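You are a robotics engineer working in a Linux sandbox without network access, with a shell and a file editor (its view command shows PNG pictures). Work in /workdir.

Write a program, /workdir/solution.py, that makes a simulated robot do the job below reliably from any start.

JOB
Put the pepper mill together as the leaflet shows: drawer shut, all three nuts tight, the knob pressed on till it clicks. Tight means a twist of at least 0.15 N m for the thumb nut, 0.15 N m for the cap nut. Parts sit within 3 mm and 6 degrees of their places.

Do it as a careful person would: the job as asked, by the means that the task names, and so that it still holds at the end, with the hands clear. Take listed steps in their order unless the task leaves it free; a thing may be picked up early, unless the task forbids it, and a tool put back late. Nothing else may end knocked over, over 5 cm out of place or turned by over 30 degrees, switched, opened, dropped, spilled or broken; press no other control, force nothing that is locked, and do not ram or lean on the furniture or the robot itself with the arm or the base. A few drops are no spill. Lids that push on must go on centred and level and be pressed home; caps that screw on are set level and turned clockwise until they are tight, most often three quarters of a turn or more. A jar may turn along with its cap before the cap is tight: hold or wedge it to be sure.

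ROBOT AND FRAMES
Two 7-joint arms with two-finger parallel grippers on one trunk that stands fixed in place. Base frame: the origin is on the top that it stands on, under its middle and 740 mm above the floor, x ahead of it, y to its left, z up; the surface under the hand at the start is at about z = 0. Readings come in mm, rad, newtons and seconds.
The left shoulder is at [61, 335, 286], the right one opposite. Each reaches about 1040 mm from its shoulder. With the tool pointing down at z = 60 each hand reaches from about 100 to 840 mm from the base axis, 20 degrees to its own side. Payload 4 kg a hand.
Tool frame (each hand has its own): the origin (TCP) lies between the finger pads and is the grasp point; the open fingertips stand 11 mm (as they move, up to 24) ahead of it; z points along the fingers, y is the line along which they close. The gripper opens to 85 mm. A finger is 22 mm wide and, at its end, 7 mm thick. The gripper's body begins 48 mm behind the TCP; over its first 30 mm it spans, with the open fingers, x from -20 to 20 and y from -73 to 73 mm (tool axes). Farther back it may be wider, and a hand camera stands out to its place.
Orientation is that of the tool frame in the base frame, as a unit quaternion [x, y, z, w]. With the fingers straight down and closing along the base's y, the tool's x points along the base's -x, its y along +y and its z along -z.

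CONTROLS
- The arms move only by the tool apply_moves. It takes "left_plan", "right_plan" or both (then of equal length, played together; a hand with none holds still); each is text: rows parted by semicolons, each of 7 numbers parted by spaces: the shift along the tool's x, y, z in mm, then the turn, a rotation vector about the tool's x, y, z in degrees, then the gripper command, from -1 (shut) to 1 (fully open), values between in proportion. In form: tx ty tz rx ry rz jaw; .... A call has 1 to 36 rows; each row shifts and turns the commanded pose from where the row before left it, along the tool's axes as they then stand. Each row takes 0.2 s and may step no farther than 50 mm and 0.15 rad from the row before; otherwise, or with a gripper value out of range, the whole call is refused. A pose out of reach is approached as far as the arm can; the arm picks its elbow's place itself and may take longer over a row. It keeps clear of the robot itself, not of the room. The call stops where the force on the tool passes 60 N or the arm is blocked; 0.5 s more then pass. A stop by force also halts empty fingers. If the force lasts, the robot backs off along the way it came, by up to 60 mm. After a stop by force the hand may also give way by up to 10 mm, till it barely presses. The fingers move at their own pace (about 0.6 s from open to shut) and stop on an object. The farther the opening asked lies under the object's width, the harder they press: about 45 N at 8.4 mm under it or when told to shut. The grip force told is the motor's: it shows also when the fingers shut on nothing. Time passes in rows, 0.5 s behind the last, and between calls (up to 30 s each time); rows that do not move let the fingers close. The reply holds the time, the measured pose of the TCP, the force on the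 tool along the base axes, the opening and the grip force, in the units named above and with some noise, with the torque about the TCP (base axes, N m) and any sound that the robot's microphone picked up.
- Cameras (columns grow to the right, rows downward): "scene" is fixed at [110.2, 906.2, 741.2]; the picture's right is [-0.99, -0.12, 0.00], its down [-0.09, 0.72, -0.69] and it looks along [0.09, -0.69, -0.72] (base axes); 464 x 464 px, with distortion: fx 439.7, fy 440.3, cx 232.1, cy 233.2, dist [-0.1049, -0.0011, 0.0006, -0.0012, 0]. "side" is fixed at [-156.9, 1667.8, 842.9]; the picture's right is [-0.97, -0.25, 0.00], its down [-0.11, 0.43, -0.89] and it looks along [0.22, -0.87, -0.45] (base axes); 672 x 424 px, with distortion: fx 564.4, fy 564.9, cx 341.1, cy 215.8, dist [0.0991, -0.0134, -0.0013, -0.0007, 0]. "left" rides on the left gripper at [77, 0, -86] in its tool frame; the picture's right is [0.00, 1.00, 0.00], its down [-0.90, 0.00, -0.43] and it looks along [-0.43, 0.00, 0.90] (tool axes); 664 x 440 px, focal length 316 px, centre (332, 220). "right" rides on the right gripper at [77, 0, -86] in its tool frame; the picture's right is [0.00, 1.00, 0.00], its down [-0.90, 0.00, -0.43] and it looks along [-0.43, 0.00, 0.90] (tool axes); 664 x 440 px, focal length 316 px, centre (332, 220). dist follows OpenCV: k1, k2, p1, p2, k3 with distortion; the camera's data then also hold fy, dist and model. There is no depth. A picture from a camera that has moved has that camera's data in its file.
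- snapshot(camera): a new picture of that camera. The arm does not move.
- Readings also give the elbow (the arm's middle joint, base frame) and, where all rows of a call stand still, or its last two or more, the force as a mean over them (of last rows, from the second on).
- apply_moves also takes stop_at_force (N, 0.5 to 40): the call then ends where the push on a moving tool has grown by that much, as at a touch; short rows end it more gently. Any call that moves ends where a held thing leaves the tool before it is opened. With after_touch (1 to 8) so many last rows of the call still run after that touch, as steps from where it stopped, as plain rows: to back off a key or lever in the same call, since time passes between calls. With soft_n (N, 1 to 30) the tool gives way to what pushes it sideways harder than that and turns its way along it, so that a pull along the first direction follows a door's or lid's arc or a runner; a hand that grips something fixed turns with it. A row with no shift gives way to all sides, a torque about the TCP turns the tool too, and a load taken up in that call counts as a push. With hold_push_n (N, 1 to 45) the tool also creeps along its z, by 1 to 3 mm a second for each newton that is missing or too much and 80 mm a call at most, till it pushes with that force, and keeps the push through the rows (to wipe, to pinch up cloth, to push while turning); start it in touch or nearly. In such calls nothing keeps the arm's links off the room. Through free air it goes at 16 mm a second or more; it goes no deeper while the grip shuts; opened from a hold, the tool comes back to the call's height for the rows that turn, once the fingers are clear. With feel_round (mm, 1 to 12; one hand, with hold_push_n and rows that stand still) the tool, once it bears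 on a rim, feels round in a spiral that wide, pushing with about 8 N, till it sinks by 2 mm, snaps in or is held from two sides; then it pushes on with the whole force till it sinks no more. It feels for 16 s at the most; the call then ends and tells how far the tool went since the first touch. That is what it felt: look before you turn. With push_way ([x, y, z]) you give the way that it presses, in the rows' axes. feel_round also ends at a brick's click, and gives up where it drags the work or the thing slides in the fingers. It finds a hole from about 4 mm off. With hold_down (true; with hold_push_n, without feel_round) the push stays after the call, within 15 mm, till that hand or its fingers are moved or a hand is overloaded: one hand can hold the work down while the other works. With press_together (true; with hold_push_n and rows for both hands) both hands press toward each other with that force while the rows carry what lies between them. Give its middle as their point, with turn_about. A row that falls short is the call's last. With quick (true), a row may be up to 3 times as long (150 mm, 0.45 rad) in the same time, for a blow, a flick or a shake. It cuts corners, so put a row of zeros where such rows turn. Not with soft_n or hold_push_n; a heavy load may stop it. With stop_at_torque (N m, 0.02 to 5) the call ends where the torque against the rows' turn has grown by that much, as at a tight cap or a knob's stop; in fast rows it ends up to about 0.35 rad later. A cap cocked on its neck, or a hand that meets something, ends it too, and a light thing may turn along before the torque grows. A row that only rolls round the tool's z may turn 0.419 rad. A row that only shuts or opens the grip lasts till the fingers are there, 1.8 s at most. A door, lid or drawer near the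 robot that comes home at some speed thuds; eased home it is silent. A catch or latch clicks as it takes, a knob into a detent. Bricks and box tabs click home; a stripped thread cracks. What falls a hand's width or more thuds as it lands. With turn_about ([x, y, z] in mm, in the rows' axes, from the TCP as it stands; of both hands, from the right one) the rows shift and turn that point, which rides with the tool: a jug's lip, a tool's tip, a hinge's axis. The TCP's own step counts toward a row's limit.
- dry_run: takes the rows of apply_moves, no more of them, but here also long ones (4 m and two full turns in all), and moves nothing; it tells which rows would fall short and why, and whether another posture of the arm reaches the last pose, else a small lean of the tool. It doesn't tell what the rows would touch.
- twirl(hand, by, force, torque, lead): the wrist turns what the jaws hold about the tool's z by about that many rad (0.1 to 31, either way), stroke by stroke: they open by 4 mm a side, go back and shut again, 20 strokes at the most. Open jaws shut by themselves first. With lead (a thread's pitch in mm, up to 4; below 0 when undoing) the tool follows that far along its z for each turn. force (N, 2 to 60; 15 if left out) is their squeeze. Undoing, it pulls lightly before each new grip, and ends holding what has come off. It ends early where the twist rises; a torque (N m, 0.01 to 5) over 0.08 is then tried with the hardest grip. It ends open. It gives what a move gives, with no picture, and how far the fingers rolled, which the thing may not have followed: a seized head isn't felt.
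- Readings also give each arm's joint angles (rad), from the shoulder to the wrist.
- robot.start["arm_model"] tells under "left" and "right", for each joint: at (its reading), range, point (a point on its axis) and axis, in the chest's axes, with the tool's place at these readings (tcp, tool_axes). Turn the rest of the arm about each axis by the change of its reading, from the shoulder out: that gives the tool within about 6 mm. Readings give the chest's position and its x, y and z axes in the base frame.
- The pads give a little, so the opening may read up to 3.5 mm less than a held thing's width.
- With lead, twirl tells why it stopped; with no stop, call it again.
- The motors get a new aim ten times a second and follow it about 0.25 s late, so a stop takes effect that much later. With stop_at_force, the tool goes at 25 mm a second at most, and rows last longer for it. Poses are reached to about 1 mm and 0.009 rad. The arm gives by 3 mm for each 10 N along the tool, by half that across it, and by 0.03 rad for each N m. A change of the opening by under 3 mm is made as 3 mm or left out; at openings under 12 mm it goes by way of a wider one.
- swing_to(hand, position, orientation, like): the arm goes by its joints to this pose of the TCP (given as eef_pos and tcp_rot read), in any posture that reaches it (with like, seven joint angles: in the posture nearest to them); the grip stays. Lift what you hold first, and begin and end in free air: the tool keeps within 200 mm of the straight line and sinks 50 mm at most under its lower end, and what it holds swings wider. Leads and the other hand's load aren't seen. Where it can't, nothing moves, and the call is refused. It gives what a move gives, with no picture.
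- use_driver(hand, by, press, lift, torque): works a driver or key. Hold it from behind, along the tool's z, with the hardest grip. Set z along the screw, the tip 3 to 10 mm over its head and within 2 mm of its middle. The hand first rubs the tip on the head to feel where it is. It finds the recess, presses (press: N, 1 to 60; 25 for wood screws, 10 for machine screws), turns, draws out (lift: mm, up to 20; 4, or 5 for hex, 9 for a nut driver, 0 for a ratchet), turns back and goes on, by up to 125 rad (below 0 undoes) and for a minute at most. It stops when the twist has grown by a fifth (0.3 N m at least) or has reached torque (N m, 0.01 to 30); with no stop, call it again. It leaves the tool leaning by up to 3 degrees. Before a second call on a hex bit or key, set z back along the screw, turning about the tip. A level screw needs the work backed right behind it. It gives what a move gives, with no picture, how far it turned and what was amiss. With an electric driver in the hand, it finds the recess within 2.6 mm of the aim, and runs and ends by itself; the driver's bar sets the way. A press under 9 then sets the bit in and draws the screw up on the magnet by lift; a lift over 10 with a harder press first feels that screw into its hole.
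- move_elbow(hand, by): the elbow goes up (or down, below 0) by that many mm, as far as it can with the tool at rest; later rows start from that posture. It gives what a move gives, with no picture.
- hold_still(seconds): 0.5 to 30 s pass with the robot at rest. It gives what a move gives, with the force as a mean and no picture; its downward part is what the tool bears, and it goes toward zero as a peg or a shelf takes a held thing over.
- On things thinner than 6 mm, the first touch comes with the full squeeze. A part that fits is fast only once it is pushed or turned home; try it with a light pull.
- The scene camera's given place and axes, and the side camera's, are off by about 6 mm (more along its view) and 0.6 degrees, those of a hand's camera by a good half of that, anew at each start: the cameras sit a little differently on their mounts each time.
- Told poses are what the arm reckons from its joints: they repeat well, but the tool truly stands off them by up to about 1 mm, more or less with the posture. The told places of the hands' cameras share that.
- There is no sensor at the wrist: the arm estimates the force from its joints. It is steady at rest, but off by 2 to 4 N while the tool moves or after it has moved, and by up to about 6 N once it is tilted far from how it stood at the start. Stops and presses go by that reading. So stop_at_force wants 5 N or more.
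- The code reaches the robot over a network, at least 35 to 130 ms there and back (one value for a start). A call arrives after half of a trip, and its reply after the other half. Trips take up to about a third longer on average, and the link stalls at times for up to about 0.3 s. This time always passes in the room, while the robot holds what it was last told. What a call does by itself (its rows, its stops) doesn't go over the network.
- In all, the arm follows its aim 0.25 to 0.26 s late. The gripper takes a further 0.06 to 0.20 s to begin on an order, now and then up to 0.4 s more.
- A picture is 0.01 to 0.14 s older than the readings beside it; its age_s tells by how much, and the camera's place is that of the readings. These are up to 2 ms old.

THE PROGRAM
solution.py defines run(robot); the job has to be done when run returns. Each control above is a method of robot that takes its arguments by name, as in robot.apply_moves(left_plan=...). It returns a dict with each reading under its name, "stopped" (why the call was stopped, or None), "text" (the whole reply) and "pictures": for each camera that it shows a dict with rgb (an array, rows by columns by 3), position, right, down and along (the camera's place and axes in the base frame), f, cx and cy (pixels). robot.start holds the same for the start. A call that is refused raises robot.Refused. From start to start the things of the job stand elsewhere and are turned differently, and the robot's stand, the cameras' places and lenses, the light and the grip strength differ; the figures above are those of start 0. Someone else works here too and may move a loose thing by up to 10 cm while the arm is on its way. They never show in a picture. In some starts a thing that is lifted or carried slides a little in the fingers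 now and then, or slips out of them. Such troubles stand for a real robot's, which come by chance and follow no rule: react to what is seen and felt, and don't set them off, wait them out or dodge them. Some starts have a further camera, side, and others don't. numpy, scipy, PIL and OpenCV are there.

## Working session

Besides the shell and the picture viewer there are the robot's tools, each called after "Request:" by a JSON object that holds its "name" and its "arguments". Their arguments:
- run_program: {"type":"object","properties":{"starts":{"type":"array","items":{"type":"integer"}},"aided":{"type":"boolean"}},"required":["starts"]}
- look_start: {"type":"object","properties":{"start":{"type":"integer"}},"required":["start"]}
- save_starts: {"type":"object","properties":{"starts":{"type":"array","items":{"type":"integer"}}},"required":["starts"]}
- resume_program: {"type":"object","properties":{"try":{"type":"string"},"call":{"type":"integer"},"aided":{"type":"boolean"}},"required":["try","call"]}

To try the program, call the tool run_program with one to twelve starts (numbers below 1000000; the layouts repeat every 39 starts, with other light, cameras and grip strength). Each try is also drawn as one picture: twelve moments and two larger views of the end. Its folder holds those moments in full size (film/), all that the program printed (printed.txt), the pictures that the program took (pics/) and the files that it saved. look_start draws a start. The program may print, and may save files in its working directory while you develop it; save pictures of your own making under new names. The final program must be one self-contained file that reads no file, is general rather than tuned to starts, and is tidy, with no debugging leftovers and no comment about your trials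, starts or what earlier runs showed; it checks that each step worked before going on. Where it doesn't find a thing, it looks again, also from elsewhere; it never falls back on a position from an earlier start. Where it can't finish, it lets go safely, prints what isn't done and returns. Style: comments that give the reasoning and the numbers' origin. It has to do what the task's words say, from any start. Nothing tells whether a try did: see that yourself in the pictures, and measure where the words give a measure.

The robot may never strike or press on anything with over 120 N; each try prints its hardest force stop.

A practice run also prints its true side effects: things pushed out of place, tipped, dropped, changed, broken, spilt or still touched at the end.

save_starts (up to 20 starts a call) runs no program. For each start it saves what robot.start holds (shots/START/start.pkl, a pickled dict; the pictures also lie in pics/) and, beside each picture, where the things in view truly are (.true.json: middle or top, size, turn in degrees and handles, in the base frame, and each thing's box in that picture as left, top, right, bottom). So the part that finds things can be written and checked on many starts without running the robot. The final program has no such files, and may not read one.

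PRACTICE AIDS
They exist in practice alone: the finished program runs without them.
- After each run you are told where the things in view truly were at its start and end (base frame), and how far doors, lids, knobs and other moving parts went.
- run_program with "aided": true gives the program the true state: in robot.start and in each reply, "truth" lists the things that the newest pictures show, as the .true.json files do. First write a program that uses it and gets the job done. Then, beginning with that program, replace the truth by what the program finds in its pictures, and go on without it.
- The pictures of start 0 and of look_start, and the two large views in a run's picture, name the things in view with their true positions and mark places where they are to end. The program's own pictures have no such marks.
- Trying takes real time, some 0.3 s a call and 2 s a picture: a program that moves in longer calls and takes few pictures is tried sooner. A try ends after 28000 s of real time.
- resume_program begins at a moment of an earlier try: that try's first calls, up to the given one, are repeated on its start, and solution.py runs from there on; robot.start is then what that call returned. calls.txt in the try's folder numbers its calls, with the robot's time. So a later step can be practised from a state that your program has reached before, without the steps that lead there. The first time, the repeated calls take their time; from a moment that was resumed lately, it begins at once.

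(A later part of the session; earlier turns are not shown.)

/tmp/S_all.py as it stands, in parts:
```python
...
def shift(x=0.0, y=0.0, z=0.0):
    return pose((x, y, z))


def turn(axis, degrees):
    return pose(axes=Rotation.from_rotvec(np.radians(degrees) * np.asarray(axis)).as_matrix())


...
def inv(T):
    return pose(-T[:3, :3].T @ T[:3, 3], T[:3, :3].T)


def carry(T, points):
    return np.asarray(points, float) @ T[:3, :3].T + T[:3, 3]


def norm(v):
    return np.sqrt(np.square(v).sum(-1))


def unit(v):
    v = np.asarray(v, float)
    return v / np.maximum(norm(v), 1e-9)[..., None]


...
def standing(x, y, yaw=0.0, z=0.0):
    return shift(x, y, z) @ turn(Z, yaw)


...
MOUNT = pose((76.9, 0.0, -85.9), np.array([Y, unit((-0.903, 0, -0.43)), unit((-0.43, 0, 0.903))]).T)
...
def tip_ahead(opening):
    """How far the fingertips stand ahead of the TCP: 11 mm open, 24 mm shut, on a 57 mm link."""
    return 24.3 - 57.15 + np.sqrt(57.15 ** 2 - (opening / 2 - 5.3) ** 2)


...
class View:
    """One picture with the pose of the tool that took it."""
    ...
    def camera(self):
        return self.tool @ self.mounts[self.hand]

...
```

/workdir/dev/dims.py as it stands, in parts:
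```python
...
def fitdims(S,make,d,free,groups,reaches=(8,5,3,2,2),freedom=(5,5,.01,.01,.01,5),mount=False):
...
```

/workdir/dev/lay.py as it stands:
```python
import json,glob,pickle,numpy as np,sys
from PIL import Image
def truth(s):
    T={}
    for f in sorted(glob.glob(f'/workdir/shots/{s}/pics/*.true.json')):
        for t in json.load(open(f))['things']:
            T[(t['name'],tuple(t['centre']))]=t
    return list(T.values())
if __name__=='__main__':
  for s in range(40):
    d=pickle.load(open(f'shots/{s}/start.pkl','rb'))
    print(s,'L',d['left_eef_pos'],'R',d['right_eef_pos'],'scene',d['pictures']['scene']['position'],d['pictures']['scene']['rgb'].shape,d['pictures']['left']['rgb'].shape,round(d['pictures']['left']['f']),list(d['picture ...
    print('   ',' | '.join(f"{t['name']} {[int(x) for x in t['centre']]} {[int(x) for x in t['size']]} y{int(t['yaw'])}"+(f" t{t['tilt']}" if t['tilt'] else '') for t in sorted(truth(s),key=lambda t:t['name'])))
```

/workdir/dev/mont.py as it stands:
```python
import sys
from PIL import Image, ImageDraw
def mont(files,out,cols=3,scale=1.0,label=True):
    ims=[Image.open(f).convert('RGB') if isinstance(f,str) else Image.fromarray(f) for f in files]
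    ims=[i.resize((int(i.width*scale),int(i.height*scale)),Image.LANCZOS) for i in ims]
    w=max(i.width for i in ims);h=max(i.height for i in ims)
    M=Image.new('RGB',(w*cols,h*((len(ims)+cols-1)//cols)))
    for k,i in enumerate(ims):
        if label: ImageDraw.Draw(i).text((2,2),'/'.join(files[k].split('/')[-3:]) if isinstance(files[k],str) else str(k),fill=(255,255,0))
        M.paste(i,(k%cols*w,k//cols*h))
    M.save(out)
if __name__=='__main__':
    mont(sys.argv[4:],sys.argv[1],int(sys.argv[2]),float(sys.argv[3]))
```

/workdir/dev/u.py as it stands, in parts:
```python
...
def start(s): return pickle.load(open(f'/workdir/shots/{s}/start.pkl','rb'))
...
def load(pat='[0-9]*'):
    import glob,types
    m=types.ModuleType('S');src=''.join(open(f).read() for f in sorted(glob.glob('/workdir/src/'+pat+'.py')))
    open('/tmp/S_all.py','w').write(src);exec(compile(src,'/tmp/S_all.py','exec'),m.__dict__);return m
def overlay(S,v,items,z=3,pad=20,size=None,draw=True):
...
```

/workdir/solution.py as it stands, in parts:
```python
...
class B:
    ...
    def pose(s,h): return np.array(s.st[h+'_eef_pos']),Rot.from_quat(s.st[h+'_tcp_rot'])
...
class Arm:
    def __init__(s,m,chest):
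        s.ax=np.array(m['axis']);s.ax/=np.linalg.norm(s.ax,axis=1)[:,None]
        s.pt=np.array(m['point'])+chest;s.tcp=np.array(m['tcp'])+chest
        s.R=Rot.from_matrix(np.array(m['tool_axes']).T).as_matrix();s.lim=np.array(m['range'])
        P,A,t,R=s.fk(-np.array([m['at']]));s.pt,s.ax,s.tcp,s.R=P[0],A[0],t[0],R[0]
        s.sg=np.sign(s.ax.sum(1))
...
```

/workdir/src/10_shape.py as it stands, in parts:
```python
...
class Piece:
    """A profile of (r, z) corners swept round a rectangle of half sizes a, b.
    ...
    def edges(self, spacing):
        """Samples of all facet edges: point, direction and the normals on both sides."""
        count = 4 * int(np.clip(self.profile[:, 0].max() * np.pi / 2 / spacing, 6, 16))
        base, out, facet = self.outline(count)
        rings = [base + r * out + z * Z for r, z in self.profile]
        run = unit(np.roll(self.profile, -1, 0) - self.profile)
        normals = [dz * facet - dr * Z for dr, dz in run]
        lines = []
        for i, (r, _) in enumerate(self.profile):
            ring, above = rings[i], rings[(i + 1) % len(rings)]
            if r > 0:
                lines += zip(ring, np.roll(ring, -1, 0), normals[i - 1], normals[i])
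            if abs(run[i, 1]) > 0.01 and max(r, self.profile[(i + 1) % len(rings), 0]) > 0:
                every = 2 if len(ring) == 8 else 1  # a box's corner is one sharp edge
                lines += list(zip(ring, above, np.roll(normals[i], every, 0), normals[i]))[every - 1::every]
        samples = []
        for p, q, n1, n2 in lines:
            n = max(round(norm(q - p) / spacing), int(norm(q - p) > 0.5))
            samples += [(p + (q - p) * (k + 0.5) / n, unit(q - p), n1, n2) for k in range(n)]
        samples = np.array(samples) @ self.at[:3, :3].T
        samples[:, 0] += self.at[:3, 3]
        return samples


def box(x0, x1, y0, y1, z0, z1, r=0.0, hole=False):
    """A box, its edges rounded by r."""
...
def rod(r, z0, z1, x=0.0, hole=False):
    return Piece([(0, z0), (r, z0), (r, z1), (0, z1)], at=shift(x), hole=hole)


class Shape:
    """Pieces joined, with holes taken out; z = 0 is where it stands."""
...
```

View /workdir/pics/m.png

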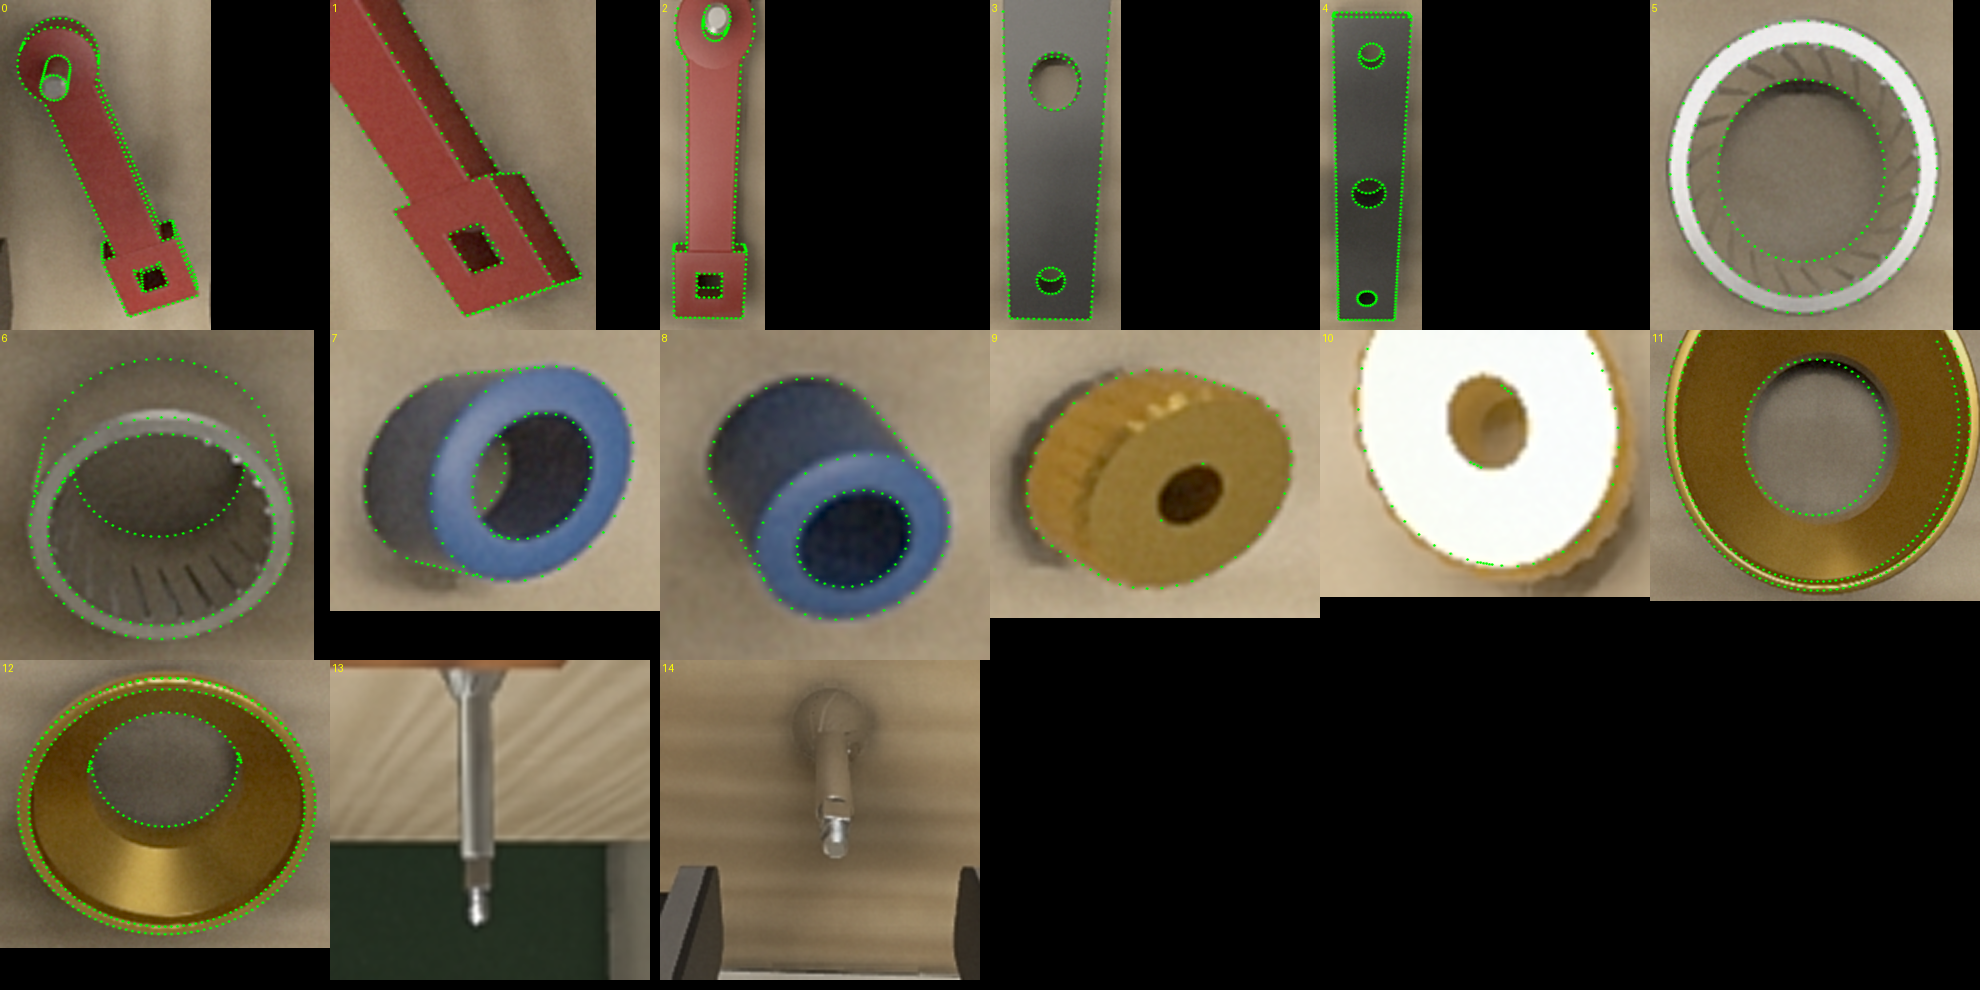

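```bash
cd /workdir
python3 - <<'E'
import re
s=open('src/10_shape.py').read()
old=s[s.index("        samples = []\n        for p, q, n1, n2 in lines"):s.index("        samples = np.array(samples) @")]
s=s.replace(old,"""        samples, owed = [], 0.0
        for p, q, n1, n2 in lines:
            owed += norm(q - p) / spacing
            n = max(round(owed), 0)
            owed -= n
            samples += [(p + (q - p) * (k + 0.5) / n, unit(q - p), n1, n2) for k in range(n)]
""")
open('src/10_shape.py','w').write(s)
E
cat > src/15_parts.py <<'E'


# ----------------------------------------------------------------------------
# The mill: its parts as measured in close pictures, their places as the leaflet shows them
# ----------------------------------------------------------------------------

POST_X, POST_TOP = 46.0, 121.0   # the two threaded posts, in the case's frame
SHAFT_FOOT, SHAFT_TOP = 54.0, 145.0
CRANK_REACH = 68.0               # from the square hole to the knob's pin


def case_shape():
    posts = [Piece([(0, 68), (7, 68), (7, 71.5), (2.9, 71.5), (2.9, 119.5), (2, POST_TOP), (0, POST_TOP)],
                   at=shift(x)) for x in (-POST_X, POST_X)]
    seat = Piece([(0, 50), (16, 50), (16, 56), (20.4, 56), (20.4, 68), (0, 68)], hole=True)
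    return Shape([box(-62, 62, -62, 62, 0, 8, 2), box(-55, -43, -55, 55, 8, 50.3), box(43, 55, -55, 55, 8, 50.3),
                  box(-44, 44, 43, 55, 8, 50.3), box(-59, 59, -59, 59, 50.3, 68),
                  seat, rod(23.7, 67.6, 68, hole=True)] + posts, 2.5)


def drawer_shape():
    wall = [(0, 0), (3.4, 0), (4.8, 0.6), (5.4, 2), (5.4, 33.2), (5.1, 34.2), (4.4, 34.9), (3.4, 35.2), (2, 35.2),
            (1, 34.9), (0.3, 34.2), (0.11, 33.2), (0.11, 4), (0, 4)]
    knob = [(0, 42), (4.2, 42), (4.2, 51), (8.6, 51), (8.6, 60.5), (7.1, 62), (0, 62)]
    return Shape([Piece(wall, 36.6, 42.7, shift(0, 13.9)), box(-49, 49, -42, -34.2, 0, 39.6, 2),
                  Piece(knob, at=shift(z=21) @ turn(X, 90))], 2.5)


def shaft_shape():
    return Shape([Piece([(0, 0), (12.5, 0), (13.5, 1), (13.5, 5), (6.5, 23), (5, 25), (5, 71), (0, 71)]),
                  box(-3.5, 3.5, -3.5, 3.5, 71, 80), Piece([(0, 80), (2.9, 80), (2.9, 89.5), (2, 91), (0, 91)])])


def bridge_shape():
    return Shape([box(-57, 57, -11, 11, 0, 10), rod(5.6, 0, 10, hole=True),
                  rod(3.7, 0, 10, POST_X, hole=True), rod(3.7, 0, 10, -POST_X, hole=True)])


def crank_shape():
    return Shape([box(-11, 11, -11, 11, 0, 9), box(10, CRANK_REACH, -7, 7, 0, 8.9), rod(10, 0, 9, CRANK_REACH),
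                  rod(3, 9, 24, CRANK_REACH), box(-3.9, 3.9, -3.9, 3.9, 0, 9, hole=True)], 1.2)


def turned(*profile):
    return Shape([Piece(profile)], 1.2 if max(profile)[0] < 15 else 1.8)


class Part:
    """One loose part: what it is like, where it belongs and where it was last seen."""

    def __init__(self, name, shape, colour, goal, width, grip, symmetry, entry=0.0):
        self.name, self.shape, self.colour = name, shape, colour
        self.goal = goal          # its final pose in the case's frame
        self.width = width        # between the fingers
        self.grip = np.array(grip, float)  # where the fingertips end, in its own frame
        self.symmetry = symmetry  # degrees after which it fits again; 0 if it is round
        self.entry = entry        # mm over its goal at which it first meets what it goes onto
        self.pose = None
        self.fitted = False


def mill_parts():
    """The parts by name. Fingertips end where they stay clear of what lies under the fitted part."""
    ring = turned((14.8, 0), (19.2, 0), (20, 0.8), (20, 22), (17.3, 22), (14.8, 8))
    hopper = turned((20.8, 0), (24.3, 0), (24.3, 11), (36, 26.5), (36, 29), (35, 30), (33.5, 30), (19, 12), (20.8, 10))
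    thumb = turned((3.3, 0), (7.5, 0), (7.5, 3), (10.9, 4.5), (10.9, 13), (10, 14), (3.3, 14))
    spacer = turned((5.3, 0), (8.9, 0), (8.9, 17), (5.3, 17))
    cap = turned((3.3, 0), (9, 0), (10.9, 2.5), (10.9, 13), (8, 17), (4, 18.7), (0, 19), (0, 13), (3.3, 13))
    knob = turned((3.2, 0), (8, 0), (8, 5), (13, 13), (13, 22), (9, 28), (5, 29.7), (0, 30), (0, 16), (3.2, 16))
    parts = [
        Part("case", case_shape(), "walnut", np.eye(4), 41.8, (0, 38.1, 57.5), 360),
        Part("drawer", drawer_shape(), "oak", shift(0, -20.8, 8), 13.2, (22, -35.4, 17), 360),
        Part("ring burr", ring, "steel", shift(z=56), 40, (0, 0, 13.5), 0, 12),
        Part("shaft", shaft_shape(), "steel", shift(z=SHAFT_FOOT), 7, (0, 0, 72.7), 90, 24),
        Part("hopper", hopper, "brass", shift(z=68), 72, (0, 0, 21), 0, 10),
        Part("bridge", bridge_shape(), "black", shift(z=98), 22, (0, 0, 2), 180, SHAFT_TOP - 98),
        Part("thumb nut 1", thumb, "brass", shift(POST_X, 0, 108), 21.8, (0, 0, 4.5), 0, POST_TOP - 108),
        Part("thumb nut 2", thumb, "brass", shift(-POST_X, 0, 108), 21.8, (0, 0, 4.5), 0, POST_TOP - 108),
        Part("spacer", spacer, "blue", shift(z=108), 17.8, (0, 0, 5), 0, SHAFT_TOP - 108),
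        Part("crank", crank_shape(), "red", shift(z=125), 22, (0, 0, 1.8), 360, SHAFT_TOP - 125),
        Part("cap nut", cap, "black", shift(z=134), 21.8, (0, 0, 3.5), 0, SHAFT_TOP - 134),
        Part("knob", knob, "walnut", shift(CRANK_REACH, 0, 134), 26, (0, 0, 9), 0, 15),
    ]
    return {part.name: part for part in parts}
E
cat > src/30_arm.py <<'E'


# ----------------------------------------------------------------------------
# The arms' kinematics, and the room that they must keep clear of
# ----------------------------------------------------------------------------

def gripper_balls(opening):
    """Rows of x, y, z, radius in the tool frame that cover fingers, links, body and camera."""
    tip, half = tip_ahead(opening), opening / 2
    finger = np.array([(x, half + y, tip, 0) for x in (-11, 0, 11) for y in (0, 7.5)]
                      + [(x, half + 6, tip - z, 6.5) for x in (-5, 5) for z in (12, 24)]
                      + [(0, half + 9, tip - 38, 15), (0, half + 12, tip - 56, 21), (0, 42 + 0.27 * half, -64, 22)])
    body = [(0, 0, -88, 39), (0, 0, -125, 42), (0, 0, -165, 47), (45, 20, -160, 32), (45, -20, -160, 32),
            (83, 0, -97, 28)]
    return np.r_[finger, finger * (1, -1, 1, 1), body]


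class Arm:
    """Forward and inverse kinematics, for many poses at once."""

    def __init__(self, model, chest):
        self.axes, self.points = unit(model["axis"]), np.array(model["point"]) + chest
        self.tool = pose(np.array(model["tcp"]) + chest,
                         Rotation.from_matrix(np.transpose(model["tool_axes"])).as_matrix())
        # From here on the model is that of all joints at zero, the arm pointing straight up.
        self.points, self.axes, self.tool = (c[0] for c in self.chain(-np.array([model["at"]])))
        self.signs = np.sign(self.axes.sum(1))
        self.shoulder = np.r_[self.points[0, :2], self.points[1, 2]]
        self.upper, self.fore = self.points[3, 2] - self.points[1, 2], self.points[5, 2] - self.points[3, 2]
        self.hand = self.tool[2, 3] - self.points[5, 2]
        # Room to spare at each joint's ends, for the small corrections that follow a planned pose.
        self.limits = np.array(model["range"]) + np.outer([0.2, 0.2, 0.2, 0.05, 0.2, 0.06, 0.2], [1, -1])
        self.limits[3, 0] = 0.3

    def chain(self, Q):
        """Each joint's point and axis, and the tool's pose, for rows of joint angles."""
        R, t = np.tile(np.eye(3), (len(Q), 1, 1)), np.zeros((len(Q), 3))
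        points, axes = [], []
        for axis, point, q in zip(self.axes, self.points, Q.T[..., None, None]):
            points.append(R @ point + t)
            axes.append(R @ axis)
            K = np.cross(np.eye(3), axis)
            R = R @ (np.eye(3) + np.sin(q) * K + (1 - np.cos(q)) * (K @ K))
            t = points[-1] - R @ point
        moved = np.tile(np.eye(4), (len(Q), 1, 1))
        moved[:, :3, :3], moved[:, :3, 3] = R, t
        return np.stack(points, 1), np.stack(axes, 1), moved @ self.tool

    def solve(self, tools):
        """Joint angles with the elbow straight up (joint 3 at zero), and which of them are usable."""
        tools = np.reshape(tools, (-1, 4, 4))
        place, R = tools[:, :3, 3], tools[:, :3, :3]
        wrist = place - self.hand * R[:, :, 2] - self.shoulder
        a, b = self.upper, self.fore
        d = np.clip(norm(wrist), a - b + 10, a + b - 1)
        Q = np.zeros((len(tools), 7))
        Q[:, 0] = np.arctan2(wrist[:, 1], wrist[:, 0])
        Q[:, 1] = np.arctan2(norm(wrist[:, :2]), wrist[:, 2]) - np.arccos((a * a + d * d - b * b) / (2 * a * d))
        Q[:, 3] = np.arccos((d * d - a * a - b * b) / (2 * a * b))
        forearm = Rotation.from_euler("ZY", np.c_[Q[:, 0], Q[:, 1] + Q[:, 3]])
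        rest = forearm.inv().as_matrix() @ R @ self.tool[:3, :3].T
        Q[:, 4] = np.arctan(rest[:, 1, 2] * rest[:, 0, 2] / (rest[:, 0, 2] ** 2 + 1e-5))
        Q[:, 5] = np.arctan2(rest[:, 0, 2] * np.cos(Q[:, 4]) + rest[:, 1, 2] * np.sin(Q[:, 4]), rest[:, 2, 2])
        rest = Rotation.from_euler("ZY", Q[:, 4:6]).inv().as_matrix() @ rest
        Q[:, 6] = np.arctan2(rest[:, 1, 0], rest[:, 0, 0])
        Q *= self.signs
        for _ in range(3):  # Newton steps take up the links' small sideways offsets
            points, axes, now = self.chain(Q)
            twist = Rotation.from_matrix(R @ now[:, :3, :3].transpose(0, 2, 1)).as_rotvec()
            error = np.c_[place - now[:, :3, 3], 300 * twist]
            J = np.concatenate([np.cross(axes, now[:, None, :3, 3] - points), 300 * axes], 2)
            J[:, 2] = 0
            step = J @ np.linalg.solve(J.transpose(0, 2, 1) @ J + 20 * np.eye(6), error[..., None])
            Q += np.clip(step[..., 0], -0.2, 0.2)
        return Q, (norm(error) < 2) & ((Q > self.limits[:, 0]) & (Q < self.limits[:, 1])).all(1)

    def balls(self, Q, carried):
        """Centres and radii of balls that cover the arm's links, then those that ride on its tool."""
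        points, _, tools = self.chain(Q)
        links = [(1, 3, np.linspace(0.15, 1, 7), [50] * 6 + [62]), (3, 5, np.linspace(0.2, 1, 5), [45] * 4 + [55]),
                 (5, 6, np.array([0.35, 0.65]), [42] * 2)]
        centres = [points[:, None, i] + t[:, None] * (points[:, None, j] - points[:, None, i]) for i, j, t, _ in links]
        centres.append(carried[:, :3] @ tools[:, :3, :3].transpose(0, 2, 1) + tools[:, None, :3, 3])
        return np.concatenate(centres, 1), np.concatenate([link[3] for link in links] + [carried[:, 3]])


LINK_BALLS, UPPER_BALLS = 14, 9  # how many of Arm.balls cover the links, and those next to its own column


def from_box(points, low, high):
    over = np.maximum(low - points, points - high)
    return norm(np.maximum(over, 0)) + np.minimum(over.max(-1), 0)


def from_rod(points, a, b, radius):
    a, run = np.array(a, float), np.subtract(b, a)
    return norm(points - a - np.clip((points - a) @ run / (run @ run), 0, 1)[..., None] * run) - radius


def from_mast(points):
    """Distance from the robot's mast: its foot, the plate on that, the leaning pole and the head."""
    return np.min([np.maximum(norm(points[..., :2]) - 53, points[..., 2] - 85),
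                   from_box(points, np.array([-120, -38, 70]), np.array([82, 38, 116])),
                   from_rod(points, (-3, 0, 110), (-175, 0, 680), 28),
                   from_rod(points, (-175, 0, 700), (-150, 0, 860), 85)], 0)


# The leaflet leans on a stand. Its frame: the middle of its lower edge, x toward the wall behind it.
LEAFLET_HALF, LEAFLET_TOP, LEAFLET_DEEP = 210.0, np.array([183.0, 265.0]), 193.0


def from_leaflet(points, leaflet):
    """Distance from the leaflet with its stand, and from the wall that it stands before."""
    x, y, z = np.moveaxis(carry(inv(leaflet), points), -1, 0)
    run = unit(LEAFLET_TOP)
    wedge = np.max([run[0] * z - run[1] * x, np.abs(y) - LEAFLET_HALF, z - LEAFLET_TOP[1], -x], 0)
    return np.minimum(wedge, LEAFLET_DEEP + 25 - x)


def from_part(points, part):
    p = carry(inv(part.pose), points)
    shape = part.shape
    if part.name == "case":
        p[..., 0] = np.abs(p[..., 0])
        return np.min([from_box(p, shape.low, np.array([62, 62, 8])),
                       from_box(p, np.array([-59, -59, 0]), np.array([59, 59, 68])),
                       from_rod(p, (POST_X, 0, 68), (POST_X, 0, POST_TOP - 3), 3)], 0)
    if part.name == "shaft":
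        return np.minimum(from_rod(p, (0, 0, 10), (0, 0, 86), 5), norm(p - (0, 0, 8)) - 15)
    if part.symmetry == 0:
        return from_box(np.stack([norm(p[..., :2]), p[..., 2]], -1), shape.low[1:], shape.high[1:])
    return from_box(p, shape.low, shape.high)
E
cd dev; cat > d4.py <<'E'
from dims import *
import json
from PIL import Image
S=load();box,rod,Piece=S.box,S.rod,S.Piece
mounts={h:S.MOUNT.copy() for h in S.HANDS}
def leaf(L,ang,x0,t):
    b=box(0,L,-210,210,-t,0);b.at=S.shift(x0,0,2)@S.turn(S.Y,-ang/4)@b.at;b.back=S.inv(b.at);return S.Shape([b],8)
g=[]
for s in (0,1,2,3,5,9,10,17):
    d=start(s);t=[t for t in truth(s) if t['name']=='leaflet'][0]
    T=S.standing(*t['centre'][:2],t['yaw']+90)@S.shift(-96.5)
    V=[S.View(d['pictures'][h],h,85,mounts) for h in S.HANDS]
    if s==0:
        P=json.load(open('/workdir/runs/003_start0/pics/003_right.json'));P['rgb']=np.array(Image.open('/workdir/runs/003_start0/pics/003_right.png'))[...,:3];V=[S.View(P,'right',85,mounts)]+V
    g.append([T,V,(.1,.1,.01,.01,.01,.3)])
d=dict(L=320,ang=55*4,x0=0,t=3)
sh=fitdims(S,leaf,d,['L','ang','x0'],g,reaches=(14,10,8,5,5))
ims=[overlay(S,v,[(sh,x[0])],size=500) for x in g[:1] for v in x[1]]
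for k,i in(('005_start29',0),('005_start29',1),('005_start29',9),('005_start23',1),('005_start23',11)):
    p=pickle.load(open(f'/workdir/runs/{k}/log.pkl','rb'))[1][i];v=S.View(p,'right',p['state']['right_width'],mounts)
    im=(255*(v.rgb/255.)**.5).astype(np.uint8);cv2.drawContours(im,cv2.findContours(v.blind,cv2.RETR_LIST,1)[0],-1,(0,255,0));ims.append(im[220:,80:580])
mont(ims,'/workdir/pics/m.png',4,1)
for s in (29,6):
  log=pickle.load(open(f'/workdir/runs/005_start{s}/log.pkl','rb'))[0];prev=start(s);o=[]
  for n,k,r,dt in log:
    if n=='swing_to': dq=np.abs(np.array(r[k['hand']+'_joint angles'])-prev[k['hand']+'_joint angles']);o.append((round(dq[:4].max(),1),round(dq[4:].max(),1),round(r['time_s']-prev['time_s'],1)))
    if 'time_s' in r: prev=r
  print(' '.join('%g/%g:%g'%x for x in sorted(o)))
E
python3 d4.py
```

```text
{'L': 301.27, 'ang': 238.57, 'x0': 1.27, 't': 3.0} 0.72
0.1/3.3:12.9 0.1/3.3:13.2 0.1/3.4:13.6 0.2/0.1:1.3 0.2/0.3:1.7 0.2/3.3:13.2 0.2/3.4:12.1 0.2/3.4:12.3 0.2/3.4:13.5 0.2/3.4:13.7 0.2/3.4:13.8 0.2/4.6:14.1 0.3/0.3:1.6 0.3/0.3:1.6 0.3/0.3:1.6 0.3/0.3:1.8 0.3/0.4:1.9 0.4/0.3:2.1 0.7/4.3:13 0.7/4.3:13.1 0.7/4.3:13.1 0.7/4.3:13.1 0.7/4.3:13.2 0.7/5.8:17.7 0.7/5.9:17.8 0.7/5.9:17.8 0.7/5.9:17.9 0.8/5.3:16.1 0.9/1.5:5.4 0.9/1.6:5.4 0.9/3.4:10.9 0.9/3.4:12.5 0.9/3.4:13.1 1/1.6:5.3 1/1.6:5.3 1.2/1.8:6.4 1.2/1.9:6.4 1.5/0.5:5
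0.1/0.1:1.2 0.1/0.2:1.2 0.1/0.2:1.4 0.1/3.3:14.9 0.1/3.4:14.3 0.2/0.2:1.3 0.2/0.3:1.6 0.2/3.3:18 0.2/3.4:12.3 0.2/3.4:12.6 0.2/3.4:14.1 0.3/0.3:1.5 0.3/0.3:1.7 0.3/0.4:1.8 0.3/0.5:2 0.3/4.7:14.2 0.5/0.2:2.3 0.6/0.3:2.2 0.6/5.9:17.6 0.7/1.3:4.8 0.7/4.2:13.1 0.7/4.3:13 0.7/4.3:13 0.7/4.3:13 0.7/4.3:13.1 0.7/5.8:17.6 0.7/5.9:17.7 0.7/5.9:17.8 0.7/5.9:17.8 0.8/0.5:2.8 0.8/1.6:5.3 0.9/1.6:5.6 0.9/3.4:10.8 0.9/3.4:12.1 1/1.6:5.3 1/1.6:5.3 1.2/1.8:6.3 2.3/5.3:15.9
```

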